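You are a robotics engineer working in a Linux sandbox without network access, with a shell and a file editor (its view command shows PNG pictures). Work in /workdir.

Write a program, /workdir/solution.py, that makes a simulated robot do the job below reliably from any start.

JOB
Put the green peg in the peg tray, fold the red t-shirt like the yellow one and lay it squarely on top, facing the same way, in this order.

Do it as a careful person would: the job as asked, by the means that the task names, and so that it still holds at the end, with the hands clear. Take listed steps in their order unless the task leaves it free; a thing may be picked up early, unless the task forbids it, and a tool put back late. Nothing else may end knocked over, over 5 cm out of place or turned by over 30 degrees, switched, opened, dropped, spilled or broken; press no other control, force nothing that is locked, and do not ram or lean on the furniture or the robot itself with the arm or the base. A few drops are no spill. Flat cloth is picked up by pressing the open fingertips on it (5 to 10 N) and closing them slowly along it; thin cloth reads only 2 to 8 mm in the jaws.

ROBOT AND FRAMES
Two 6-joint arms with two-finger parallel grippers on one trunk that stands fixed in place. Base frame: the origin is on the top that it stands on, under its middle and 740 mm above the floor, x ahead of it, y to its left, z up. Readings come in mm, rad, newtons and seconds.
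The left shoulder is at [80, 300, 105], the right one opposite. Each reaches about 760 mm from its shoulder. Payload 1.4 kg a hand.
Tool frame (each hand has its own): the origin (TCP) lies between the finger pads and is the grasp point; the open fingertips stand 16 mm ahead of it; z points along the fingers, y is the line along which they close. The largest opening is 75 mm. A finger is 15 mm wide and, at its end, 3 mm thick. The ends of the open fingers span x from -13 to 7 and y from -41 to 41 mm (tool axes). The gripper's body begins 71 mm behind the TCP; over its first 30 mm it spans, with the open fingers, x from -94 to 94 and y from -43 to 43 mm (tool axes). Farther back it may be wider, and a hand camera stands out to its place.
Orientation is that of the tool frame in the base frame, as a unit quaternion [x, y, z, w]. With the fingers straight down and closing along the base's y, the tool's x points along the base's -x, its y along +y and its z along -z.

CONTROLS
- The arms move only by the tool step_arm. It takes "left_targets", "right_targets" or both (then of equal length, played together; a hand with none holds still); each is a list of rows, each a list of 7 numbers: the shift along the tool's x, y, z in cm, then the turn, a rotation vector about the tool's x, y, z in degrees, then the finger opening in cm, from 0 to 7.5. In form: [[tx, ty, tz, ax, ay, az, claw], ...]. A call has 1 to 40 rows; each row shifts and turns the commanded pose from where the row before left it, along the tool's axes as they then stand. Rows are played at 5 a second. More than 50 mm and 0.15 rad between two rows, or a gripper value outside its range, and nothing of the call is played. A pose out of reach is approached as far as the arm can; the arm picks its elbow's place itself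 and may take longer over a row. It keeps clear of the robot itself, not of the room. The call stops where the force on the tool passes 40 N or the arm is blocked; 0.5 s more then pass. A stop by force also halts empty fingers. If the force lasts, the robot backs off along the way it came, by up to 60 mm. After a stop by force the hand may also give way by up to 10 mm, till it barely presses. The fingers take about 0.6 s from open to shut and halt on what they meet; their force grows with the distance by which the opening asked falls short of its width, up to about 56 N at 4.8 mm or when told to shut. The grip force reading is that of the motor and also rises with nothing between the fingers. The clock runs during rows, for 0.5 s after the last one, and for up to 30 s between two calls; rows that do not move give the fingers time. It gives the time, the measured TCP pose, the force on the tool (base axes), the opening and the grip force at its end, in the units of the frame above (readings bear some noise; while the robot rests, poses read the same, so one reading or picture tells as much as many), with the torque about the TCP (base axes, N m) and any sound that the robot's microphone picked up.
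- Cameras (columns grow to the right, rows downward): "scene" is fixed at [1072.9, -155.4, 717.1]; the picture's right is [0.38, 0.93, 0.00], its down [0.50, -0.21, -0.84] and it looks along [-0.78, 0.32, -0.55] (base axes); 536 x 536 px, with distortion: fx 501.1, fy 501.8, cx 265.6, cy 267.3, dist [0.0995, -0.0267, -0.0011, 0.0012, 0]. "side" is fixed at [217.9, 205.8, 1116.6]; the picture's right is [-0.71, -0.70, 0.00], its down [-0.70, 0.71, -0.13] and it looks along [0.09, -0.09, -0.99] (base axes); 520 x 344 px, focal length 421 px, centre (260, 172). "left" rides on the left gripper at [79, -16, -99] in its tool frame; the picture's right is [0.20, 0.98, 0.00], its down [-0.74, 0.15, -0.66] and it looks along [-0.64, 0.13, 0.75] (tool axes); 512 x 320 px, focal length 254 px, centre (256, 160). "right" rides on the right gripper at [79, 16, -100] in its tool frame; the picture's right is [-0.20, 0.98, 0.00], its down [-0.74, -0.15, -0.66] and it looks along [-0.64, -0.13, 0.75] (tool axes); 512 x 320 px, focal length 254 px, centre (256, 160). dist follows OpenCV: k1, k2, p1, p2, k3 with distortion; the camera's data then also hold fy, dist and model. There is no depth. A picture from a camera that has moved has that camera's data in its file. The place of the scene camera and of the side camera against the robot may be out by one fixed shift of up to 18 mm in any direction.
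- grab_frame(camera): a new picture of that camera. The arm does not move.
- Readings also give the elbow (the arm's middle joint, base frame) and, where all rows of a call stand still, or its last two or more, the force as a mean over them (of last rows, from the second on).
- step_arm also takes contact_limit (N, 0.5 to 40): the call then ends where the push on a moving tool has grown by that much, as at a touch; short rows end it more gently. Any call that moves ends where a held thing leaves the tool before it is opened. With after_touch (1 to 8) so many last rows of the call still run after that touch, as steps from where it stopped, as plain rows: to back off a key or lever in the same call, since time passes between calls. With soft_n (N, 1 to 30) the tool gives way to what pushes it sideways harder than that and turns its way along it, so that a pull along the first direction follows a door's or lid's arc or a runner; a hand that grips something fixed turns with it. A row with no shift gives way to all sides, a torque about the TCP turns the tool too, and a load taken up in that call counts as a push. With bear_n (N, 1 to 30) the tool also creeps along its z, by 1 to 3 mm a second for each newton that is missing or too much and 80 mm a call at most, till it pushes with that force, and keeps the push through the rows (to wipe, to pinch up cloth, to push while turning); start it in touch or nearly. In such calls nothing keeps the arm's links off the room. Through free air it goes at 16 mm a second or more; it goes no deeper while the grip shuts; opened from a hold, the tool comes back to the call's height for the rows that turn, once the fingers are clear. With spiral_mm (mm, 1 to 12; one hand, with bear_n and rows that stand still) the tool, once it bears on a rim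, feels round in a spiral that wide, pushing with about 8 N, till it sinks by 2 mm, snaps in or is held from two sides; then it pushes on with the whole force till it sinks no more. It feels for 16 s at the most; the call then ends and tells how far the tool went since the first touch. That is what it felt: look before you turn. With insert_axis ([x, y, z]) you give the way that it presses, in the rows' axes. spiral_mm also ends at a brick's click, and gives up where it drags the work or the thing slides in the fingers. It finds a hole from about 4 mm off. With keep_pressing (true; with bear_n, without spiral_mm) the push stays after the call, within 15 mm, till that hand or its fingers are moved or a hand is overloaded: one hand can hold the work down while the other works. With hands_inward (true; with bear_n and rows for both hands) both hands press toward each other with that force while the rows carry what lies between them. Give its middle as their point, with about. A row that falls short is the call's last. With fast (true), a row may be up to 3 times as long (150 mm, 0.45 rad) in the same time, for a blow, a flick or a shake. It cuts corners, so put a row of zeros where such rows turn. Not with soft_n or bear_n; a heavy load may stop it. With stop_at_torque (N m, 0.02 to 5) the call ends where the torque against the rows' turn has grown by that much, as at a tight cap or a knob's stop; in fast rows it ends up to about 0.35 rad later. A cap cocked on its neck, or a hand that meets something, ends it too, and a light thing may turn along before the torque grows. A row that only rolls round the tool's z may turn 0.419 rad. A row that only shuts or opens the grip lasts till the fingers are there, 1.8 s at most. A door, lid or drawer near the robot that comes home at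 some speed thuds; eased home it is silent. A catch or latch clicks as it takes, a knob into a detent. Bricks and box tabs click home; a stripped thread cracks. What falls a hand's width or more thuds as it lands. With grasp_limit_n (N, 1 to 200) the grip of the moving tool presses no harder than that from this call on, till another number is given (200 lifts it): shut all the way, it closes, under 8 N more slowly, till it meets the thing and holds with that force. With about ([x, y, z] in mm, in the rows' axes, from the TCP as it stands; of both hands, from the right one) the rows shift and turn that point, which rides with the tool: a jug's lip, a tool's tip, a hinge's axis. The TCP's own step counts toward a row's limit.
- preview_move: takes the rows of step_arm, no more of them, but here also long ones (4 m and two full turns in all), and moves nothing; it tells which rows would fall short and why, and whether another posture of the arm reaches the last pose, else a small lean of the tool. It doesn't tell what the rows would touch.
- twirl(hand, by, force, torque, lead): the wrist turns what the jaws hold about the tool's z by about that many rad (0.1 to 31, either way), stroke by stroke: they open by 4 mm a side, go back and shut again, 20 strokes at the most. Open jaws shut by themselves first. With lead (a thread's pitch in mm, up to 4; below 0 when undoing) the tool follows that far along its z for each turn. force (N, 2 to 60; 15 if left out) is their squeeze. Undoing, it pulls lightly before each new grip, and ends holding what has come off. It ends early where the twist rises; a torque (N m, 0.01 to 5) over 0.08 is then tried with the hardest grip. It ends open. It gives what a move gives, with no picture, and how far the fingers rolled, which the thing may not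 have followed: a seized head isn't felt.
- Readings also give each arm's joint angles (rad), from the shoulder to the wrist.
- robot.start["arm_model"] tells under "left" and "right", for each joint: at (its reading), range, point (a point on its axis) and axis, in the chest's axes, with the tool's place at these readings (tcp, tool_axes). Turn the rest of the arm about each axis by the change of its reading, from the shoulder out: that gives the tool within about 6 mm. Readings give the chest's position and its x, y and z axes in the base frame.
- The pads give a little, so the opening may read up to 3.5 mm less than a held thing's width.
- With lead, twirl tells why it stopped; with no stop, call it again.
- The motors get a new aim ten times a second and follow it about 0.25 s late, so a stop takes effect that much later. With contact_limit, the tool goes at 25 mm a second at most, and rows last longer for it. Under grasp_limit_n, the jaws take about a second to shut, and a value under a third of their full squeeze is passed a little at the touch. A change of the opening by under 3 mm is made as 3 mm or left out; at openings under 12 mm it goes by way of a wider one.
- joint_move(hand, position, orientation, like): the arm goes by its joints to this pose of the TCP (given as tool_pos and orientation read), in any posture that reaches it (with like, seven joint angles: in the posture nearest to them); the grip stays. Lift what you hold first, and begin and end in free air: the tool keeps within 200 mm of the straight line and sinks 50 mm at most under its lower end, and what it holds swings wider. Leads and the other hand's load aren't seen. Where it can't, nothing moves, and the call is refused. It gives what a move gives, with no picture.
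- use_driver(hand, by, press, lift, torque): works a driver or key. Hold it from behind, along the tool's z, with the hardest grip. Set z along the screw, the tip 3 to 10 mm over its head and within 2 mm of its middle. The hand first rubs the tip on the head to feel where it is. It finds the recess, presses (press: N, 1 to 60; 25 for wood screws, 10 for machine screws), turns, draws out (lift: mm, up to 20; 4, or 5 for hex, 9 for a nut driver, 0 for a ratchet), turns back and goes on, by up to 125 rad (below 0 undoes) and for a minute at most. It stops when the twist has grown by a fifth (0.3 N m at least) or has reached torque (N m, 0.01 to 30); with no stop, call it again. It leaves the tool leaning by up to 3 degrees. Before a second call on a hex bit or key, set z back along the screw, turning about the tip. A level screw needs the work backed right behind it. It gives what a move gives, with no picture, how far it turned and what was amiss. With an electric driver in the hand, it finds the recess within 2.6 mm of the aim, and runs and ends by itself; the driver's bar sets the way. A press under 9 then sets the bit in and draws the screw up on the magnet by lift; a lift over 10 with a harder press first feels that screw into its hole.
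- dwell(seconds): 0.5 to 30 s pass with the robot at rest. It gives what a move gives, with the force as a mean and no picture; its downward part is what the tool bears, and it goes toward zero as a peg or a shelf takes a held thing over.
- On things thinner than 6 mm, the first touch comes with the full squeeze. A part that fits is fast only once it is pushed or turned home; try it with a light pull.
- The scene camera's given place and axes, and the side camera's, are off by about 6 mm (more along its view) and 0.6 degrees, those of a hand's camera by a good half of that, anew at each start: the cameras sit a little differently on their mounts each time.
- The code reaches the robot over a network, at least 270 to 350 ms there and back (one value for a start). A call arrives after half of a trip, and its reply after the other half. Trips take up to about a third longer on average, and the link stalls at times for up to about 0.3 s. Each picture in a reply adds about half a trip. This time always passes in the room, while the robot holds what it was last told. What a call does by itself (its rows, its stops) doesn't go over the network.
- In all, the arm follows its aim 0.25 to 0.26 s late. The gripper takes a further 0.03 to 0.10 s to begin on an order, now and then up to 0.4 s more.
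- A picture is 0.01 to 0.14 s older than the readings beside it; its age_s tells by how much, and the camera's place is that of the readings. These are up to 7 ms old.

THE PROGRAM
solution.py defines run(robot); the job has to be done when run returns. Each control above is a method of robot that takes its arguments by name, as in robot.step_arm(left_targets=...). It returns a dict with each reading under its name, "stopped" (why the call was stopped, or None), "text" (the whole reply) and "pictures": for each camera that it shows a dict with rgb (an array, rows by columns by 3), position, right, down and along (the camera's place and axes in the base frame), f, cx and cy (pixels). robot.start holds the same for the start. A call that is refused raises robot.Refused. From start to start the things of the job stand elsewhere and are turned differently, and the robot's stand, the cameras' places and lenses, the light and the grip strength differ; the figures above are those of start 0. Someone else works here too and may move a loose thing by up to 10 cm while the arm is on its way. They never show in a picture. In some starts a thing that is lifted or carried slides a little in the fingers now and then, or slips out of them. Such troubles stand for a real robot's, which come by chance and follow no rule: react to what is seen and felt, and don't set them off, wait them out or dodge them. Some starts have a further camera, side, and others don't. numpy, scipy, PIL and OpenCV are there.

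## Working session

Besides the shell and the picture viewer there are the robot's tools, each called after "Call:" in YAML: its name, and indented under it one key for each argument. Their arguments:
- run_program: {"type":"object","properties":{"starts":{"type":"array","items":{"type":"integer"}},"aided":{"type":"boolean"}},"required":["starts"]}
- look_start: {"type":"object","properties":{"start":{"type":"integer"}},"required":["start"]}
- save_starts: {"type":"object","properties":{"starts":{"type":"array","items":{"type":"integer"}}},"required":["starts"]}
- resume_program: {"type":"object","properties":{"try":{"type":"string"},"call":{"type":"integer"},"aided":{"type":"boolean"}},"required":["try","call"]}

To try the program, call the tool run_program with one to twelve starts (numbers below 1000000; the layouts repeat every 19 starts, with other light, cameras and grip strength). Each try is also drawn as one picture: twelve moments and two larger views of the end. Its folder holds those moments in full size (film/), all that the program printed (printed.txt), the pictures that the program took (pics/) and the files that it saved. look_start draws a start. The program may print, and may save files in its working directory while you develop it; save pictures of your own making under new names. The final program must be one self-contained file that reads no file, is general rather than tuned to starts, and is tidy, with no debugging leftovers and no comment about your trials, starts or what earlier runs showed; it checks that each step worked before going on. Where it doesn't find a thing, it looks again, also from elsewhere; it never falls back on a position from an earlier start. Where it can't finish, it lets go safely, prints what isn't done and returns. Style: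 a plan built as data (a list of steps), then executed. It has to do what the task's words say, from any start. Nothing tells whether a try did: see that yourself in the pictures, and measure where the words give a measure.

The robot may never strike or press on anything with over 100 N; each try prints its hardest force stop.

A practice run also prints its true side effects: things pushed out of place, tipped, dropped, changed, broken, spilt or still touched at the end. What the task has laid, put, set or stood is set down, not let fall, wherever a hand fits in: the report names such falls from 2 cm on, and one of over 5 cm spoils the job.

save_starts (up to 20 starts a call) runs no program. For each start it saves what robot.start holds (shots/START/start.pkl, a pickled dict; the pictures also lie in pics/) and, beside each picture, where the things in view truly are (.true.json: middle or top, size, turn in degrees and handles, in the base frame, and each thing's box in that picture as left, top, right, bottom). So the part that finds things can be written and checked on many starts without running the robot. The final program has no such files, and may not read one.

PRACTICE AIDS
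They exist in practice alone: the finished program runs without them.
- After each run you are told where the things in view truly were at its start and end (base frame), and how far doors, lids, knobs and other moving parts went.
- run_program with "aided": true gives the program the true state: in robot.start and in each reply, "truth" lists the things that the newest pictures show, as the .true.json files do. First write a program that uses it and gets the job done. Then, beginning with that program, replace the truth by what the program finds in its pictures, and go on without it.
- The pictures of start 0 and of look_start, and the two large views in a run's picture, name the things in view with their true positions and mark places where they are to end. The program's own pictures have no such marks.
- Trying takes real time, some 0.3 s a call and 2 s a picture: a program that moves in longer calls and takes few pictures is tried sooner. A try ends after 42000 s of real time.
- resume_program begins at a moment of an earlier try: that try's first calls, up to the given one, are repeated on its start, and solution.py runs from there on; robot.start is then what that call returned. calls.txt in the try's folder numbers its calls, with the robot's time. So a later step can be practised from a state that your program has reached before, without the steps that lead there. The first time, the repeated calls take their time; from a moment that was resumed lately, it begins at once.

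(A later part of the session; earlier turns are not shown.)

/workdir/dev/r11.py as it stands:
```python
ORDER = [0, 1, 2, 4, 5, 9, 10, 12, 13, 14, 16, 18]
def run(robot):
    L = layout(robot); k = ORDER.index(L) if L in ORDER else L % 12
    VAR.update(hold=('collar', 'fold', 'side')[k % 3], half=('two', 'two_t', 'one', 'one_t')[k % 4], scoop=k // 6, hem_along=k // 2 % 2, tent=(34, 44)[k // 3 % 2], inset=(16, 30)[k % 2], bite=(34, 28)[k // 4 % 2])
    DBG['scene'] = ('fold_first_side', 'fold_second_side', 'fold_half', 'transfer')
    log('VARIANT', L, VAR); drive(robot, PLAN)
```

Call:
run_program:
  starts: [0,1,2,4,5,9,10,12,13,14,16,18]
  aided: true

```text
start 0: the program ran to its end; ended at 225 s after 90 calls; force stops 0; side effects: none; picture: runs/011_start0/film.png
truly, at the start (base frame, mm): green peg middle [252.0, -82.0, 8.0], turned 65.0 degrees; peg tray top [421.0, 533.0, 5.0], turned 42.0 degrees; red t-shirt middle [318.0, 105.0, 26.0], its own corners (two of the hem, then the upper outer ends) [[306.0, 119.0, 1.0], [310.0, 52.0, 1.0], [313.0, 10.0, 5.0], [293.0, 200.0, 1.0]], the middle of its top edge [266.0, 2.0, 1.0], 24% lying open; folded yellow t-shirt middle [606.0, 292.0, 31.0], turned 46.0 degrees; folded blue t-shirt middle [605.0, 289.0, 10.0], turned 43.0 degrees; peg tray middle [421.0, 533.0, 15.0], turned 42.0 degrees; blue peg middle [410.0, 552.0, 13.0], turned 45.0 degrees
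truly, at the end (base frame, mm): green peg middle [436.0, 528.0, 14.0], turned -138.0 degrees; peg tray top [421.0, 532.0, 5.0], turned 42.0 degrees; red t-shirt middle [579.0, 205.0, 42.0], its own corners (two of the hem, then the upper outer ends) [[533.0, 365.0, 45.0], [606.0, 278.0, 43.0], [540.0, 134.0, 5.0], [582.0, 175.0, 17.0]], the middle of its top edge [504.0, 170.0, 5.0], 24% lying open; blue peg middle [411.0, 552.0, 13.0], turned 45.0 degrees; peg tray middle [421.0, 532.0, 15.0], turned 42.0 degrees

start 1: the program ran to its end; ended at 208 s after 82 calls; force stops 0; side effects: none; picture: runs/011_start1/film.png
truly, at the start (base frame, mm): green peg middle [206.0, -194.0, 8.0], turned 13.0 degrees; peg tray top [354.0, 400.0, 5.0], turned 45.0 degrees; red t-shirt middle [334.0, 126.0, 26.0], its own corners (two of the hem, then the upper outer ends) [[331.0, 145.0, 1.0], [298.0, 87.0, 1.0], [278.0, 50.0, 5.0], [365.0, 220.0, 1.0]], the middle of its top edge [235.0, 68.0, 1.0], 24% lying open; peg tray middle [354.0, 400.0, 15.0], turned 45.0 degrees; blue peg middle [342.0, 420.0, 13.0], turned 48.0 degrees; folded yellow t-shirt middle [573.0, 264.0, 31.0], turned 41.0 degrees; folded blue t-shirt middle [575.0, 263.0, 10.0], turned 38.0 degrees
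truly, at the end (base frame, mm): green peg middle [365.0, 389.0, 13.0], turned 43.0 degrees; peg tray top [354.0, 400.0, 5.0], turned 45.0 degrees; red t-shirt middle [603.0, 234.0, 56.0], its own corners (two of the hem, then the upper outer ends) [[537.0, 146.0, 65.0], [610.0, 294.0, 43.0], [541.0, 313.0, 43.0], [560.0, 205.0, 50.0]], the middle of its top edge [508.0, 283.0, 43.0], 25% lying open; blue peg middle [342.0, 420.0, 13.0], turned 48.0 degrees; peg tray middle [354.0, 400.0, 15.0], turned 45.0 degrees

start 2: the program ran to its end; ended at 210 s after 81 calls; force stops 0; side effects: none; picture: runs/011_start2/film.png
truly, at the start (base frame, mm): green peg middle [263.0, -172.0, 8.0], turned -179.0 degrees; peg tray top [401.0, 439.0, 5.0], turned 61.0 degrees; red t-shirt middle [369.0, 138.0, 26.0], its own corners (two of the hem, then the upper outer ends) [[369.0, 157.0, 1.0], [328.0, 104.0, 1.0], [302.0, 70.0, 5.0], [414.0, 226.0, 1.0]], the middle of its top edge [262.0, 95.0, 1.0], 24% lying open; peg tray middle [401.0, 439.0, 15.0], turned 61.0 degrees; blue peg middle [384.0, 454.0, 13.0], turned 64.0 degrees; folded yellow t-shirt middle [663.0, 351.0, 31.0], turned 50.0 degrees; folded blue t-shirt middle [658.0, 347.0, 10.0], turned 47.0 degrees
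truly, at the end (base frame, mm): green peg middle [424.0, 432.0, 13.0], turned -122.0 degrees; peg tray top [404.0, 438.0, 5.0], turned 60.0 degrees; red t-shirt middle [635.0, 349.0, 53.0], its own corners (two of the hem, then the upper outer ends) [[658.0, 239.0, 34.0], [557.0, 258.0, 3.0], [593.0, 517.0, 2.0], [633.0, 356.0, 63.0]], the middle of its top edge [627.0, 384.0, 47.0], 27% lying open; blue peg middle [387.0, 453.0, 13.0], turned 63.0 degrees; peg tray middle [404.0, 438.0, 15.0], turned 60.0 degrees

start 4: the program ran to its end; ended at 208 s after 87 calls; force stops 0; side effects: none; picture: runs/011_start4/film.png
truly, at the start (base frame, mm): green peg middle [235.0, -58.0, 8.0], turned 9.0 degrees; peg tray top [349.0, 503.0, 5.0], turned 50.0 degrees; red t-shirt middle [322.0, 81.0, 26.0], its own corners (two of the hem, then the upper outer ends) [[316.0, 99.0, 1.0], [296.0, 35.0, 1.0], [283.0, -5.0, 5.0], [333.0, 179.0, 1.0]], the middle of its top edge [237.0, 4.0, 1.0], 24% lying open; peg tray middle [349.0, 503.0, 15.0], turned 50.0 degrees; folded yellow t-shirt middle [615.0, 364.0, 31.0], turned 46.0 degrees; folded blue t-shirt middle [614.0, 361.0, 10.0], turned 43.0 degrees; blue peg middle [336.0, 521.0, 13.0], turned 53.0 degrees
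truly, at the end (base frame, mm): green peg middle [364.0, 483.0, 13.0], turned 46.0 degrees; peg tray top [355.0, 499.0, 5.0], turned 49.0 degrees; red t-shirt middle [604.0, 275.0, 44.0], its own corners (two of the hem, then the upper outer ends) [[505.0, 107.0, 2.0], [467.0, 206.0, 3.0], [715.0, 380.0, 43.0], [685.0, 262.0, 52.0]], the middle of its top edge [564.0, 406.0, 68.0], 35% lying open; blue peg middle [340.0, 519.0, 13.0], turned 52.0 degrees; peg tray middle [355.0, 499.0, 15.0], turned 49.0 degrees

start 5: the program ran to its end; ended at 259 s after 107 calls; force stops 0; side effects: none; picture: runs/011_start5/film.png
truly, at the start (base frame, mm): green peg middle [181.0, -95.0, 8.0], turned 174.0 degrees; peg tray top [321.0, 423.0, 5.0], turned 76.0 degrees; red t-shirt middle [230.0, 71.0, 26.0], its own corners (two of the hem, then the upper outer ends) [[219.0, 87.0, 1.0], [213.0, 20.0, 1.0], [210.0, -22.0, 5.0], [219.0, 169.0, 1.0]], the middle of its top edge [163.0, -23.0, 1.0], 24% lying open; folded yellow t-shirt middle [541.0, 309.0, 31.0], turned 52.0 degrees; folded blue t-shirt middle [536.0, 304.0, 10.0], turned 50.0 degrees; peg tray middle [321.0, 423.0, 15.0], turned 76.0 degrees; blue peg middle [301.0, 433.0, 13.0], turned 79.0 degrees
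truly, at the end (base frame, mm): green peg middle [338.0, 420.0, 13.0], turned -105.0 degrees; peg tray top [323.0, 430.0, 5.0], turned 79.0 degrees; red t-shirt middle [565.0, 344.0, 44.0], its own corners (two of the hem, then the upper outer ends) [[530.0, 346.0, 43.0], [484.0, 166.0, 2.0], [635.0, 376.0, 2.0], [582.0, 428.0, 1.0]], the middle of its top edge [618.0, 483.0, 29.0], 33% lying open; blue peg middle [303.0, 438.0, 13.0], turned 82.0 degrees; peg tray middle [323.0, 430.0, 15.0], turned 79.0 degrees

start 9: the program ran to its end; ended at 208 s after 88 calls; force stops 0; side effects: none; picture: runs/011_start9/film.png
truly, at the start (base frame, mm): green peg middle [317.0, -69.0, 8.0], turned -4.0 degrees; peg tray top [485.0, 485.0, 5.0], turned 32.0 degrees; red t-shirt middle [353.0, 203.0, 26.0], its own corners (two of the hem, then the upper outer ends) [[342.0, 218.0, 1.0], [336.0, 152.0, 1.0], [334.0, 110.0, 5.0], [341.0, 301.0, 1.0]], the middle of its top edge [287.0, 109.0, 1.0], 24% lying open; peg tray middle [485.0, 485.0, 15.0], turned 32.0 degrees; blue peg middle [477.0, 506.0, 13.0], turned 35.0 degrees; folded yellow t-shirt middle [676.0, 366.0, 31.0], turned 45.0 degrees; folded blue t-shirt middle [675.0, 363.0, 10.0], turned 43.0 degrees
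truly, at the end (base frame, mm): green peg middle [503.0, 468.0, 13.0], turned 34.0 degrees; peg tray top [488.0, 481.0, 5.0], turned 33.0 degrees; red t-shirt middle [394.0, 83.0, 4.0], its own corners (two of the hem, then the upper outer ends) [[287.0, -142.0, 2.0], [205.0, -8.0, 7.0], [453.0, 200.0, 23.0], [590.0, 25.0, -59.0]], the middle of its top edge [508.0, 229.0, 2.0], 71% lying open; blue peg middle [479.0, 503.0, 13.0], turned 36.0 degrees; peg tray middle [488.0, 481.0, 15.0], turned 33.0 degrees

start 10: the program ran to its end; ended at 35 s after 16 calls; force stops 0; side effects: none; picture: runs/011_start10/film.png
truly, at the start (base frame, mm): green peg middle [196.0, -209.0, 8.0], turned 64.0 degrees; peg tray top [485.0, 513.0, 5.0], turned 62.0 degrees; red t-shirt middle [347.0, 131.0, 26.0], its own corners (two of the hem, then the upper outer ends) [[336.0, 147.0, 1.0], [332.0, 80.0, 1.0], [330.0, 38.0, 5.0], [334.0, 229.0, 1.0]], the middle of its top edge [283.0, 36.0, 1.0], 24% lying open; folded yellow t-shirt middle [562.0, 252.0, 31.0], turned 49.0 degrees; folded blue t-shirt middle [558.0, 249.0, 10.0], turned 47.0 degrees; peg tray middle [485.0, 513.0, 15.0], turned 62.0 degrees; blue peg middle [468.0, 528.0, 13.0], turned 65.0 degrees
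truly, at the end (base frame, mm): green peg middle [142.0, -265.0, 8.0], turned 64.0 degrees; peg tray top [485.0, 513.0, 5.0], turned 62.0 degrees; red t-shirt middle [347.0, 131.0, 26.0], its own corners (two of the hem, then the upper outer ends) [[336.0, 147.0, 1.0], [332.0, 80.0, 1.0], [330.0, 38.0, 5.0], [334.0, 229.0, 1.0]], the middle of its top edge [283.0, 36.0, 1.0], 24% lying open; blue peg middle [468.0, 528.0, 13.0], turned 65.0 degrees; peg tray middle [485.0, 513.0, 15.0], turned 62.0 degrees

start 12: the program ran to its end; ended at 219 s after 87 calls; force stops 0; side effects: none; picture: runs/011_start12/film.png
truly, at the start (base frame, mm): green peg middle [165.0, 81.0, 8.0], turned -24.0 degrees; peg tray top [386.0, 547.0, 5.0], turned 71.0 degrees; red t-shirt middle [341.0, 133.0, 26.0], its own corners (two of the hem, then the upper outer ends) [[329.0, 149.0, 1.0], [327.0, 82.0, 1.0], [326.0, 40.0, 5.0], [324.0, 231.0, 1.0]], the middle of its top edge [279.0, 36.0, 1.0], 24% lying open; folded yellow t-shirt middle [608.0, 310.0, 31.0], turned 43.0 degrees; folded blue t-shirt middle [608.0, 308.0, 10.0], turned 41.0 degrees; peg tray middle [386.0, 547.0, 15.0], turned 71.0 degrees; blue peg middle [367.0, 559.0, 13.0], turned 74.0 degrees
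truly, at the end (base frame, mm): green peg middle [400.0, 549.0, 13.0], turned 75.0 degrees; peg tray top [386.0, 547.0, 5.0], turned 71.0 degrees; red t-shirt middle [632.0, 282.0, 59.0], its own corners (two of the hem, then the upper outer ends) [[550.0, 256.0, 48.0], [621.0, 373.0, 55.0], [555.0, 336.0, 64.0], [581.0, 287.0, 44.0]], the middle of its top edge [546.0, 385.0, 54.0], 26% lying open; blue peg middle [367.0, 559.0, 13.0], turned 74.0 degrees; peg tray middle [386.0, 547.0, 15.0], turned 71.0 degrees

start 13: the program ran to its end; ended at 152 s after 60 calls; force stops 0; side effects: none; picture: runs/011_start13/film.png
truly, at the start (base frame, mm): green peg middle [273.0, -64.0, 8.0], turned 25.0 degrees; peg tray top [355.0, 448.0, 5.0], turned 84.0 degrees; red t-shirt middle [330.0, 196.0, 26.0], its own corners (two of the hem, then the upper outer ends) [[318.0, 211.0, 1.0], [320.0, 144.0, 1.0], [323.0, 102.0, 5.0], [306.0, 292.0, 1.0]], the middle of its top edge [276.0, 95.0, 1.0], 24% lying open; folded yellow t-shirt middle [559.0, 319.0, 31.0], turned 43.0 degrees; peg tray middle [355.0, 448.0, 15.0], turned 84.0 degrees; folded blue t-shirt middle [559.0, 318.0, 10.0], turned 41.0 degrees; blue peg middle [334.0, 455.0, 13.0], turned 87.0 degrees
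truly, at the end (base frame, mm): green peg middle [369.0, 446.0, 13.0], turned -92.0 degrees; peg tray top [355.0, 448.0, 5.0], turned 84.0 degrees; red t-shirt middle [304.0, 52.0, 2.0], its own corners (two of the hem, then the upper outer ends) [[525.0, 155.0, 7.0], [434.0, -82.0, -97.0], [290.0, -94.0, 25.0], [258.0, 245.0, 15.0]], the middle of its top edge [123.0, 59.0, 2.0], 68% lying open; blue peg middle [334.0, 455.0, 13.0], turned 87.0 degrees; peg tray middle [355.0, 448.0, 15.0], turned 84.0 degrees

start 14: the program ran to its end; ended at 197 s after 79 calls; force stops 0; side effects: none; picture: runs/011_start14/film.png
truly, at the start (base frame, mm): green peg middle [156.0, -32.0, 8.0], turned -65.0 degrees; peg tray top [375.0, 478.0, 5.0], turned 38.0 degrees; red t-shirt middle [390.0, 152.0, 26.0], its own corners (two of the hem, then the upper outer ends) [[387.0, 170.0, 1.0], [355.0, 111.0, 1.0], [336.0, 74.0, 5.0], [419.0, 246.0, 1.0]], the middle of its top edge [293.0, 91.0, 1.0], 24% lying open; peg tray middle [375.0, 478.0, 15.0], turned 38.0 degrees; blue peg middle [365.0, 498.0, 13.0], turned 41.0 degrees; folded yellow t-shirt middle [643.0, 351.0, 31.0], turned 48.0 degrees; folded blue t-shirt middle [640.0, 348.0, 10.0], turned 45.0 degrees
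truly, at the end (base frame, mm): green peg middle [383.0, 459.0, 13.0], turned 37.0 degrees; peg tray top [375.0, 478.0, 5.0], turned 38.0 degrees; red t-shirt middle [645.0, 265.0, 39.0], its own corners (two of the hem, then the upper outer ends) [[550.0, 67.0, 9.0], [474.0, 226.0, 6.0], [670.0, 359.0, 58.0], [785.0, 289.0, 13.0]], the middle of its top edge [596.0, 385.0, 47.0], 42% lying open; blue peg middle [366.0, 498.0, 13.0], turned 41.0 degrees; peg tray middle [375.0, 478.0, 15.0], turned 38.0 degrees

start 16: the program ran to its end; ended at 118 s after 50 calls; force stops 0; side effects: wj pile was pushed out of place; picture: runs/011_start16/film.png
truly, at the start (base frame, mm): green peg middle [233.0, -151.0, 8.0], turned -134.0 degrees; peg tray top [401.0, 396.0, 5.0], turned 48.0 degrees; red t-shirt middle [354.0, 79.0, 26.0], its own corners (two of the hem, then the upper outer ends) [[345.0, 96.0, 1.0], [333.0, 30.0, 1.0], [326.0, -12.0, 5.0], [353.0, 178.0, 1.0]], the middle of its top edge [279.0, -8.0, 1.0], 24% lying open; peg tray middle [401.0, 396.0, 15.0], turned 48.0 degrees; blue peg middle [388.0, 415.0, 13.0], turned 51.0 degrees; folded yellow t-shirt middle [578.0, 270.0, 31.0], turned 44.0 degrees; folded blue t-shirt middle [578.0, 267.0, 10.0], turned 42.0 degrees
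truly, at the end (base frame, mm): green peg middle [409.0, 394.0, 13.0], turned 48.0 degrees; peg tray top [401.0, 396.0, 5.0], turned 48.0 degrees; red t-shirt middle [324.0, 13.0, 3.0], its own corners (two of the hem, then the upper outer ends) [[537.0, 132.0, 8.0], [511.0, -85.0, -47.0], [230.0, -206.0, 11.0], [276.0, 218.0, 1.0]], the middle of its top edge [144.0, 15.0, 2.0], 80% lying open; blue peg middle [388.0, 415.0, 13.0], turned 51.0 degrees; peg tray middle [401.0, 396.0, 15.0], turned 48.0 degrees

start 18: the program ran to its end; ended at 162 s after 64 calls; force stops 0; side effects: none; picture: runs/011_start18/film.png
truly, at the start (base frame, mm): green peg middle [191.0, 6.0, 8.0], turned -164.0 degrees; peg tray top [427.0, 518.0, 5.0], turned 10.0 degrees; red t-shirt middle [399.0, 123.0, 26.0], its own corners (two of the hem, then the upper outer ends) [[398.0, 142.0, 1.0], [359.0, 88.0, 1.0], [335.0, 54.0, 5.0], [439.0, 211.0, 1.0]], the middle of its top edge [294.0, 77.0, 1.0], 24% lying open; folded yellow t-shirt middle [565.0, 259.0, 31.0], turned 47.0 degrees; folded blue t-shirt middle [564.0, 255.0, 10.0], turned 45.0 degrees; peg tray middle [427.0, 518.0, 15.0], turned 10.0 degrees; blue peg middle [428.0, 541.0, 13.0], turned 13.0 degrees
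truly, at the end (base frame, mm): green peg middle [429.0, 504.0, 13.0], turned -170.0 degrees; peg tray top [427.0, 518.0, 5.0], turned 10.0 degrees; red t-shirt middle [360.0, 78.0, 6.0], its own corners (two of the hem, then the upper outer ends) [[297.0, -176.0, 2.0], [166.0, -16.0, 20.0], [447.0, 190.0, 7.0], [592.0, 28.0, 4.0]], the middle of its top edge [444.0, 237.0, 2.0], 71% lying open; blue peg middle [428.0, 541.0, 13.0], turned 13.0 degrees; peg tray middle [427.0, 518.0, 15.0], turned 10.0 degrees
```

```bash
cd /workdir; grep -E "^==|SETBACK|Error|VARIANT" runs/011_start*/log.txt | cut -c1-200 | head -200
```

```text
runs/011_start0/log.txt:VARIANT 0 {'bite': 34, 'sweep': 1.0, 'lean': 0.8, 'hem_along': 0, 'hold': 'collar', 'push': 3.0, 'half': 'two', 'tent': 34, 'inset': 16, 'scoop': 0, 'rise': 0.27}
runs/011_start0/log.txt:== put_peg 0 call 0
runs/011_start0/log.txt:== open_heap 0 call 15
runs/011_start0/log.txt:== bare_side 0 call 24
runs/011_start0/log.txt:== fold_first_side 0 call 37
runs/011_start0/log.txt:== fold_second_side 0 call 48
runs/011_start0/log.txt:== fold_half 0 call 59
runs/011_start0/log.txt:   SETBACK the fingers closed on nothing
runs/011_start0/log.txt:== fold_half 1 call 68
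runs/011_start0/log.txt:== transfer 0 call 78
runs/011_start1/log.txt:VARIANT 1 {'bite': 34, 'sweep': 1.0, 'lean': 0.8, 'hem_along': 0, 'hold': 'fold', 'push': 3.0, 'half': 'two_t', 'tent': 34, 'inset': 30, 'scoop': 0, 'rise': 0.27}
runs/011_start1/log.txt:== put_peg 0 call 0
runs/011_start1/log.txt:== open_heap 0 call 13
runs/011_start1/log.txt:== bare_side 0 call 26
runs/011_start1/log.txt:== fold_first_side 0 call 36
runs/011_start1/log.txt:== fold_second_side 0 call 47
runs/011_start1/log.txt:== fold_half 0 call 57
runs/011_start1/log.txt:== transfer 0 call 70
runs/011_start10/log.txt:VARIANT 10 {'bite': 28, 'sweep': 1.0, 'lean': 0.8, 'hem_along': 1, 'hold': 'collar', 'push': 3.0, 'half': 'one', 'tent': 34, 'inset': 16, 'scoop': 1, 'rise': 0.27}
runs/011_start10/log.txt:== put_peg 0 call 0
runs/011_start10/log.txt:   SETBACK the peg is not between the fingers
runs/011_start10/log.txt:== put_peg 1 call 10
runs/011_start10/log.txt:   SETBACK nothing green of the right size is in view
runs/011_start10/log.txt:== put_peg 2 call 13
runs/011_start10/log.txt:   SETBACK nothing green of the right size is in view
runs/011_start12/log.txt:VARIANT 12 {'bite': 28, 'sweep': 1.0, 'lean': 0.8, 'hem_along': 1, 'hold': 'fold', 'push': 3.0, 'half': 'one_t', 'tent': 34, 'inset': 30, 'scoop': 1, 'rise': 0.27}
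runs/011_start12/log.txt:== put_peg 0 call 0
runs/011_start12/log.txt:== open_heap 0 call 14
runs/011_start12/log.txt:== bare_side 0 call 24
runs/011_start12/log.txt:== fold_first_side 0 call 33
runs/011_start12/log.txt:== fold_second_side 0 call 43
runs/011_start12/log.txt:   SETBACK the fingers closed on nothing
runs/011_start12/log.txt:== fold_second_side 1 call 52
runs/011_start12/log.txt:== fold_half 0 call 63
runs/011_start12/log.txt:== transfer 0 call 73
runs/011_start13/log.txt:VARIANT 13 {'bite': 34, 'sweep': 1.0, 'lean': 0.8, 'hem_along': 0, 'hold': 'side', 'push': 3.0, 'half': 'two', 'tent': 34, 'inset': 16, 'scoop': 1, 'rise': 0.27}
runs/011_start13/log.txt:== put_peg 0 call 0
runs/011_start13/log.txt:   SETBACK the peg is not between the fingers
runs/011_start13/log.txt:== put_peg 1 call 9
runs/011_start13/log.txt:== open_heap 0 call 22
runs/011_start13/log.txt:== bare_side 0 call 32
runs/011_start13/log.txt:   SETBACK the fingers closed on nothing
runs/011_start13/log.txt:== bare_side 1 call 43
runs/011_start13/log.txt:   SETBACK the fingers closed on nothing
runs/011_start13/log.txt:== bare_side 2 call 51
runs/011_start13/log.txt:   SETBACK the fingers closed on nothing
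runs/011_start14/log.txt:VARIANT 14 {'bite': 34, 'sweep': 1.0, 'lean': 0.8, 'hem_along': 0, 'hold': 'collar', 'push': 3.0, 'half': 'two_t', 'tent': 44, 'inset': 30, 'scoop': 1, 'rise': 0.27}
runs/011_start14/log.txt:== put_peg 0 call 0
runs/011_start14/log.txt:== open_heap 0 call 15
runs/011_start14/log.txt:== bare_side 0 call 25
runs/011_start14/log.txt:== fold_first_side 0 call 35
runs/011_start14/log.txt:== fold_second_side 0 call 46
runs/011_start14/log.txt:== fold_half 0 call 56
runs/011_start14/log.txt:== transfer 0 call 66
runs/011_start16/log.txt:VARIANT 16 {'bite': 34, 'sweep': 1.0, 'lean': 0.8, 'hem_along': 1, 'hold': 'fold', 'push': 3.0, 'half': 'one', 'tent': 44, 'inset': 16, 'scoop': 1, 'rise': 0.27}
runs/011_start16/log.txt:== put_peg 0 call 0
runs/011_start16/log.txt:== open_heap 0 call 15
runs/011_start16/log.txt:== bare_side 0 call 28
runs/011_start16/log.txt:   SETBACK stopped in row 13 (right hand): the arm was blocked (hand on something outside); the commanded pose is now the measured one
runs/011_start16/log.txt:== bare_side 1 call 40
runs/011_start16/log.txt:   SETBACK the cloth is not where it was
runs/011_start16/log.txt:== bare_side 2 call 45
runs/011_start16/log.txt:   SETBACK the cloth is not where it was
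runs/011_start18/log.txt:VARIANT 18 {'bite': 34, 'sweep': 1.0, 'lean': 0.8, 'hem_along': 1, 'hold': 'side', 'push': 3.0, 'half': 'one_t', 'tent': 44, 'inset': 30, 'scoop': 1, 'rise': 0.27}
runs/011_start18/log.txt:== put_peg 0 call 0
runs/011_start18/log.txt:== open_heap 0 call 15
runs/011_start18/log.txt:== bare_side 0 call 25
runs/011_start18/log.txt:== fold_first_side 0 call 35
runs/011_start18/log.txt:== fold_second_side 0 call 46
runs/011_start18/log.txt:   SETBACK the cloth is not where it was
runs/011_start18/log.txt:== fold_second_side 1 call 52
runs/011_start18/log.txt:   SETBACK the cloth is not where it was
runs/011_start18/log.txt:== fold_second_side 2 call 58
runs/011_start18/log.txt:   SETBACK the cloth is not where it was
runs/011_start2/log.txt:VARIANT 2 {'bite': 34, 'sweep': 1.0, 'lean': 0.8, 'hem_along': 1, 'hold': 'side', 'push': 3.0, 'half': 'one', 'tent': 34, 'inset': 16, 'scoop': 0, 'rise': 0.27}
runs/011_start2/log.txt:== put_peg 0 call 0
runs/011_start2/log.txt:== open_heap 0 call 14
runs/011_start2/log.txt:== bare_side 0 call 24
runs/011_start2/log.txt:== fold_first_side 0 call 34
runs/011_start2/log.txt:== fold_second_side 0 call 45
runs/011_start2/log.txt:== fold_half 0 call 58
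runs/011_start2/log.txt:== transfer 0 call 69
runs/011_start4/log.txt:VARIANT 4 {'bite': 34, 'sweep': 1.0, 'lean': 0.8, 'hem_along': 1, 'hold': 'collar', 'push': 3.0, 'half': 'one_t', 'tent': 44, 'inset': 30, 'scoop': 0, 'rise': 0.27}
runs/011_start4/log.txt:== put_peg 0 call 0
runs/011_start4/log.txt:== open_heap 0 call 14
runs/011_start4/log.txt:== bare_side 0 call 27
runs/011_start4/log.txt:== fold_first_side 0 call 39
runs/011_start4/log.txt:== fold_second_side 0 call 52
runs/011_start4/log.txt:== fold_half 0 call 62
runs/011_start4/log.txt:== transfer 0 call 73
runs/011_start5/log.txt:VARIANT 5 {'bite': 28, 'sweep': 1.0, 'lean': 0.8, 'hem_along': 0, 'hold': 'fold', 'push': 3.0, 'half': 'two', 'tent': 44, 'inset': 16, 'scoop': 0, 'rise': 0.27}
runs/011_start5/log.txt:== put_peg 0 call 0
runs/011_start5/log.txt:== open_heap 0 call 14
runs/011_start5/log.txt:== bare_side 0 call 27
runs/011_start5/log.txt:== fold_first_side 0 call 37
runs/011_start5/log.txt:== fold_second_side 0 call 48
runs/011_start5/log.txt:   SETBACK the fingers closed on nothing
runs/011_start5/log.txt:== fold_second_side 1 call 58
runs/011_start5/log.txt:== fold_half 0 call 69
runs/011_start5/log.txt:   SETBACK a pose was out of reach
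runs/011_start5/log.txt:== fold_half 1 call 82
runs/011_start5/log.txt:== transfer 0 call 93
runs/011_start9/log.txt:VARIANT 9 {'bite': 28, 'sweep': 1.0, 'lean': 0.8, 'hem_along': 0, 'hold': 'side', 'push': 3.0, 'half': 'two_t', 'tent': 44, 'inset': 30, 'scoop': 0, 'rise': 0.27}
runs/011_start9/log.txt:== put_peg 0 call 0
runs/011_start9/log.txt:== open_heap 0 call 15
runs/011_start9/log.txt:== bare_side 0 call 28
runs/011_start9/log.txt:== fold_first_side 0 call 41
runs/011_start9/log.txt:== fold_second_side 0 call 54
runs/011_start9/log.txt:   SETBACK the fingers closed on nothing
runs/011_start9/log.txt:== fold_second_side 1 call 67
runs/011_start9/log.txt:   SETBACK the fingers closed on nothing
runs/011_start9/log.txt:== fold_second_side 2 call 77
runs/011_start9/log.txt:   SETBACK the fingers closed on nothing
```

```bash
cd /workdir; wc -l src/*.py dev/r11.py; cat src/5_job.py
```

```text
  190 src/1_kin.py
  157 src/2_arms.py
  195 src/3_see.py
  177 src/4_work.py
  221 src/5_job.py
   80 src/dbg.py
    6 dev/r11.py
 1026 total


# ----------------------------------------------------------------------------------- the job

VAR = dict(bite=34, sweep=1.0, lean=0.8, hem_along=False, hold="collar", push=3.0, half="two", tent=34, inset=16, scoop=0, rise=0.27)

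PEG_LENGTH = 100.0


def edge_pinch(edge, inward, opening=None):
    """A pinch with the outer finger just on the cloth's edge, which it sweeps to the inner one."""
    opening = opening or VAR["bite"]
    return Pinch(edge * FLAT + inward * (opening / 2 + 5) + edge[2] * UP, inward, opening, VAR["sweep"] * inward * opening / 2)


def held_point(pinch):
    """The spot of the cloth that ends between the fingertips."""
    return pinch.point + pinch.closing * pinch.opening / 2


def pair(middle, angle, span):
    return {"left": middle + toward(angle) * span / 2, "right": middle - toward(angle) * span / 2}


def letting_go(last, brush=np.zeros(3), opening=40):
    """Open the fingers, moving along brush, and lift them away."""
    def moved(shift):
        return [last._replace(places={hand: place + shift for hand, place in last.places.items()})]
    return [Leg(moved(0.4 * brush + UP), opening, rows=2), Leg(moved(brush + 14 * UP), opening, 25),
            Leg(moved(1.3 * brush + 80 * UP), opening)]


def lifting(pinches, top, turn):
    """Stations from the pinches up to the places top, rising first."""
    stations = []
    for part, rise in ((0.0, 0.2), (0.1, 0.45), (0.3, 0.75), (0.6, 0.97)):
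        start = {hand: pinch.point for hand, pinch in pinches.items()}
        lines = [places["left"] - places["right"] for places in (start, top)]
        middle = sum((1 - part) * start[hand] + part * top[hand] for hand in HANDS) / 2
        span = length(lines[0] * FLAT) + (length(lines[1] * FLAT) - length(lines[0] * FLAT)) * part
        places = pair(middle * FLAT, bearing(lines[0]) + turn * (part + rise) / 2, span)
        stations.append(Station({hand: places[hand] + rise * top[hand][2] * UP for hand in HANDS}, turn * (part + rise) / 2))
    return stations


def folding(pinches, lines, top, lean):
    """The route that turns the pinched edge over; lines gives each hand a point and the inward normal of its fold."""
    stations = []
    for angle in np.radians([25, 55, 90, 125, 155, 180]):
        places = {}
        for hand, pinch in pinches.items():
            point, inward = lines[hand]
            start = pinch.point + pinch.sweep
            beyond = (point - held_point(pinch)) @ inward
            travel = (point - start) @ inward + beyond - 0.6 * top
            part = (1 - math.cos(angle)) / 2
            places[hand] = start * FLAT + inward * travel * part + UP * (0.8 * beyond * math.sin(angle) + (top + 6) * part ** 0.3)
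        stations.append(Station(places, 0.0, -UP - lean * part * inward))
    return [Leg(stations[:-1], 0, 36), Leg(stations[-1:], 0, 16)], letting_go(stations[-1], 36 * inward, 26)


class Job(Bench):
    def find_furniture(self):
        self.tray = self.find_box(TRAY_COLOURS, TRAY_TOP, ((125, 185), (65, 115)))
        self.pile = self.find_box(["yellow"], PILE_TOP, ((150, 270), (120, 230)))
        self.arms.boxes = [self.tray, self.pile]
        self.room = (self.pile.centre + corners_of(self.pile.size) @ turned(self.pile.angle)[:, :2].T)[:, 0].min()

    def put_peg(self):
        arms = self.arms
        self.look()
        self.find_furniture()
        peg = self.find_box(["green"], PEG_TOP - 4, ((75, 135), (8, 34)))
        posture, closings = self.stance({"left": Pinch(peg.centre * FLAT + 4 * UP, left_of(toward(peg.angle)), 0)})
        arms.travel(arms.shifted(posture, 62 * UP + 14 * left_of(closings["left"])), 70)
        seen = self.find_again(self.grab("left"), ["green"], peg._replace(size=(PEG_LENGTH, 18)))
        closing = left_of(toward(seen.angle))
        closing *= np.sign(closing @ closings["left"])
        posture = arms.through(posture, [{"left": gripping(seen.centre * FLAT + 4 * UP, closing)}])[0][0]
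        self.settle(posture, 48)
        arms.move([Leg([arms.shifted(posture, 6 * UP)], 48, 14), Leg([posture], 48, 8), Leg([posture], 0)], grasp_limit_n=25)
        if not 11 < arms.opening("left") < 22:
            raise Setback("the peg is not between the fingers")
        miss = (seen.centre - peg.centre) * FLAT
        self.offset += miss

        tray = self.tray._replace(centre=self.tray.centre + miss)
        posture, closings = self.stance({"left": Pinch(tray.centre * FLAT + 10 * UP, left_of(toward(tray.angle)), 0)})
        arms.travel(arms.shifted(posture, 95 * UP + 25 * left_of(closings["left"]) - 60 * closings["left"]), 0)
        view = self.grab("left")
        tray = self.find_again(view, TRAY_COLOURS[:2], tray)
        closing = left_of(toward(tray.angle))
        closing *= np.sign(closing @ closings["left"])
        other = GRID[(view.map(["blue"], 18) > 0) & (np.linalg.norm(GRID - tray.centre * FLAT, axis=2) < 70)]
        aside = -13 * np.sign((other.mean(0) - tray.centre) @ closing) if len(other) > 30 else 0
        tip, axes = arms.pose("left")
        ahead = (GRID[view.map(["green"], tip[2] + 10) > 0] - tip) @ left_of(closing)
        slid = np.clip(np.percentile(ahead, 99.5) - PEG_LENGTH / 2, -30, 30) if len(ahead) > 20 else 0
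        place = tray.centre * FLAT + aside * closing - slid * left_of(closing) + 10 * UP
        posture = arms.through(posture, [{"left": gripping(place, closing)}])[0][0]
        arms.move([Leg([arms.shifted(posture, 60 * UP)], 0, 25)])
        self.settle(arms.shifted(posture, 8 * UP), 0)
        arms.move([Leg([arms.shifted(posture, 6 * UP)], 0, 14), Leg([posture], 0, 8), Leg([posture], 27),
                   Leg([arms.shifted(posture, 50 * UP)], 27, 20)], grasp_limit_n=200)
        self.look()
        self.find_furniture()

    def open_heap(self):
        outline = self.cloth(14)
        gaps = np.linalg.norm(outline[::2, None] - outline[::2], axis=2)
        ends = sorted(outline[::2][list(np.unravel_index(gaps.argmax(), gaps.shape))], key=lambda end: end @ at(1, 1))
        ends = [farthest(outline, end - other) for end, other in (ends, ends[::-1])]
        line = unit(ends[1] - ends[0])
        pinches = {"right": Pinch(ends[0] + 15 * line + UP, line, 55), "left": Pinch(ends[1] - 19 * line + UP, left_of(line), 55)}
        span, middle, edge = gaps.max() + 22, np.clip(self.room - 280, 200, 230), self.edge
        last = min(edge + 305, -50)
        way = [(edge - 75, 315, 0), (edge - 75, 185, 0), (edge - 20, 75, 0), (edge + 80, 38, 0), (edge + 180, 36, 0.04),
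               (last - 37, 30, 0.14), (last, 10, 0.2)]
        stations = [Station(pair(at(middle, inward, up), angle, span - 2 * index), angle - bearing(line))
                    for index, (inward, up, angle) in enumerate(way)]
        self.carry(pinches, [Leg(lifting(pinches, stations[0].places, -bearing(line)) + stations, 0)],
                   letting_go(stations[-1], opening=50), 14)
        self.look()

    def bare_side(self):
        outline, edge = self.cloth(), self.edge
        sleeve = farthest(outline[outline[:, 0] > outline[:, 0].mean()], at(0.5, 1))
        hem = farthest(outline[outline[:, 1] < edge + 180], at(1, -0.35))
        line = unit(sleeve - hem)
        hem = hem + line * max(0, edge + 10 - hem[1]) / line[1]
        pinches = {"right": edge_pinch(hem + 14 * left_of(line) + 3 * UP, line),
                   "left": Pinch(sleeve + 20 * inward_at(outline, sleeve) + 2 * UP, left_of(line), 46)}
        span = length(held_point(pinches["right"]) - pinches["left"].point) - 5
        rise, last, start = VAR["rise"] * span, edge + 312, np.clip(self.room - 400, 100, 140)
        way = [(edge - 70, 310, 0, rise), (edge - 70, 180, 0, rise), (edge - 25, 70, 0.45 * rise, 0.8 * rise),
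               (edge + 70, 38, 0.85 * rise, 0.45 * rise), (edge + 190, 36, rise, 15), (last - 35, 30, rise, 5), (last, 10, rise, 0)]
        stations = []
        for inward, up, ahead, above in way:
            ahead = min(ahead, 0.5 * start - 72 - inward)
            along = math.sqrt(span ** 2 - ahead ** 2 - above ** 2)
            stations.append(Station({"right": at(start, inward, up), "left": at(start + along, inward + ahead, up + above)},
                                    math.atan2(ahead, along) - bearing(line)))
        self.carry(pinches, [Leg(lifting(pinches, stations[0].places, -bearing(line)) + stations, 0)], letting_go(stations[-1], opening=46))
        self.look()

    def fold_first_side(self):
        outline, edge = self.cloth(), self.edge
        corner = farthest(outline, at(-1, -0.8))
        seam, up = line_through(stretch(outline, corner, -40, -190))
        hem = crossing(outline, seam + 62 * left_of(up), -up)
        shoulder = crossing(outline, hem, unit(400 * up - 10 * left_of(up)))
        line = unit(shoulder - hem)
        pinches = {"right": Pinch(hem + 16 * line + 3 * UP, left_of(line), VAR["tent"]),
                   "left": Pinch(shoulder - VAR["inset"] * line + 3 * UP, left_of(line), VAR["tent"])}
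        span, angle = length(pinches["left"].point - pinches["right"].point) - 3, 0.12
        last = at(min(self.room - 26, 485) - VAR["inset"], edge + 322) - toward(angle) * span / 2
        way = [(edge - 75, 310, 0), (edge - 75, 190, 0), (edge - 25, 75, 0.04), (edge + 70, 38, 0.08), (edge + 170, 36, angle),
               (last[1] - 30, 30, angle), (last[1], 12, angle)]
        stations = [Station(pair(at(last[0] + 0.06 * (last[1] - inward), inward, up), turn, span), turn - bearing(line),
                            -UP - 0.5 * (up < 50) * INWARD) for inward, up, turn in way]
        self.carry(pinches, [Leg(lifting(pinches, stations[0].places, -bearing(line)) + stations, 0)],
                   letting_go(stations[-1], 28 * INWARD, 30))
        self.look()

    def fold_second_side(self):
        outline = self.cloth()
        inner, up = line_through(stretch(outline, crossing(outline, outline.mean(0), INWARD), -150, 150))
        inward = left_of(up)
        bottom = crossing(outline, inner - 100 * inward, -up) + 100 * inward
        hem = farthest(outline[(outline - bottom) @ up < 120], -up - inward)
        tip = farthest(outline[((outline - bottom) @ up > 200) & (outline[:, 1] > self.edge + 8)], 0.2 * up - inward)
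        into = unit(inward_at(outline, tip) + 1.5 * inward)
        pinches = {"left": edge_pinch(tip + 4 * into + 3 * UP, into),
                   "right": edge_pinch(hem + 12 * inward + 3 * UP, up) if VAR["hem_along"] else edge_pinch(hem + 15 * up + 3 * UP, inward)}
        normal = left_of(unit(413 * up - 16 * inward))
        self.carry(pinches, *folding(pinches, {hand: (bottom - 170 * inward, normal) for hand in HANDS}, 8, VAR["lean"]))
        self.look()

    def fold_half(self):
        outline = self.cloth()
        self.up = up = toward(box_round(outline).angle)
        top, across = (outline @ up).max(), left_of(up)
        corners = {hand: farthest(outline[outline @ up < top - 300], side * across - up) for hand, side in (("left", 1), ("right", -1))}
        middle = crossing(outline, sum(corners.values()) / 2 + 50 * up, -up)
        pinches = {"two": {hand: edge_pinch(corners[hand] + 15 * up + 5 * UP, -side * across) for hand, side in (("left", 1), ("right", -1))},
                   "two_t": {hand: edge_pinch(corners[hand] - 12 * side * across + 5 * UP, up) for hand, side in (("left", 1), ("right", -1))},
                   "one": {"left": Pinch(middle + 16 * up + 5 * UP, across, 70)},
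                   "one_t": {"left": edge_pinch(middle + 5 * UP, up, 44)}}[VAR["half"]]
        self.carry(pinches, *folding(pinches, {hand: (up * (top - 226), up) for hand in HANDS}, 18, VAR["lean"]))
        self.look()

    def transfer(self):
        outline, pile, up = self.cloth(10), self.pile, self.up
        collar = toward(pile.angle) * np.sign(math.sin(pile.angle))
        out, lead = {"collar": (up, collar), "fold": (-up, -collar), "side": (-left_of(up), left_of(collar))}[VAR["hold"]]
        middle = (box_round(outline).centre + outline.mean(0)) / 2
        near, far = crossing(outline, middle, out), crossing(outline, middle, -out)
        pinch = {0: edge_pinch(near + 8 * UP, -out, 48), 1: Pinch(near - 13 * out + 8 * UP, -out, 56, -20 * out)}[VAR["scoop"]]
        hang = length(far - near) - 28
        foot = pile.centre - lead * length(far - near) / 2
        turn = wrapped(bearing(lead) - bearing(-out))
        start = pinch.point + pinch.sweep
        way = [Station({"left": start * FLAT - part * hang * out + rise * hang * UP}) for part, rise in ((0.1, 0.25), (0.4, 0.6), (0.8, 1.1))]
        over = foot - 10 * lead + (hang + 45) * UP
        way += [Station({"left": (1 - part) * way[-1].places["left"] * FLAT + part * over * FLAT + over[2] * UP}, turn * part, -UP - part * lead)
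                for part in (0.3, 0.65)]
        hanging = Station({"left": over}, turn, -UP - 1.2 * lead, (8, 1, 1))
        laying = [Station({"left": foot + part * hang * lead + rise * hang * UP}, turn, -UP - 1.2 * lead, (8, 1, 1))
                  for part, rise in ((0.0, 1.05), (0.18, 0.9), (0.45, 0.7), (0.75, 0.42), (0.95, 0.2), (1.02, 0.1))]
        route = [Leg(way + [hanging], 0, 36), Leg(laying[:1], 0, rows=3), Leg(laying[1:], 0, 28)]
        closed, closings, misses = self.take({"left": pinch}, route, 10)
        legs = self.legs(closed, closings, route + letting_go(laying[-1], 40 * lead, 26), misses)
        self.arms.move([Leg([self.arms.shifted(closed, 10 * UP)], 0)] + legs[:1])
        self.grab("scene")
        self.arms.move(legs[1:3])
        self.grab("scene")
        self.arms.move(legs[3:])
        self.look()


PLAN = [Job.put_peg, Job.open_heap, Job.bare_side, Job.fold_first_side, Job.fold_second_side, Job.fold_half, Job.transfer]
```

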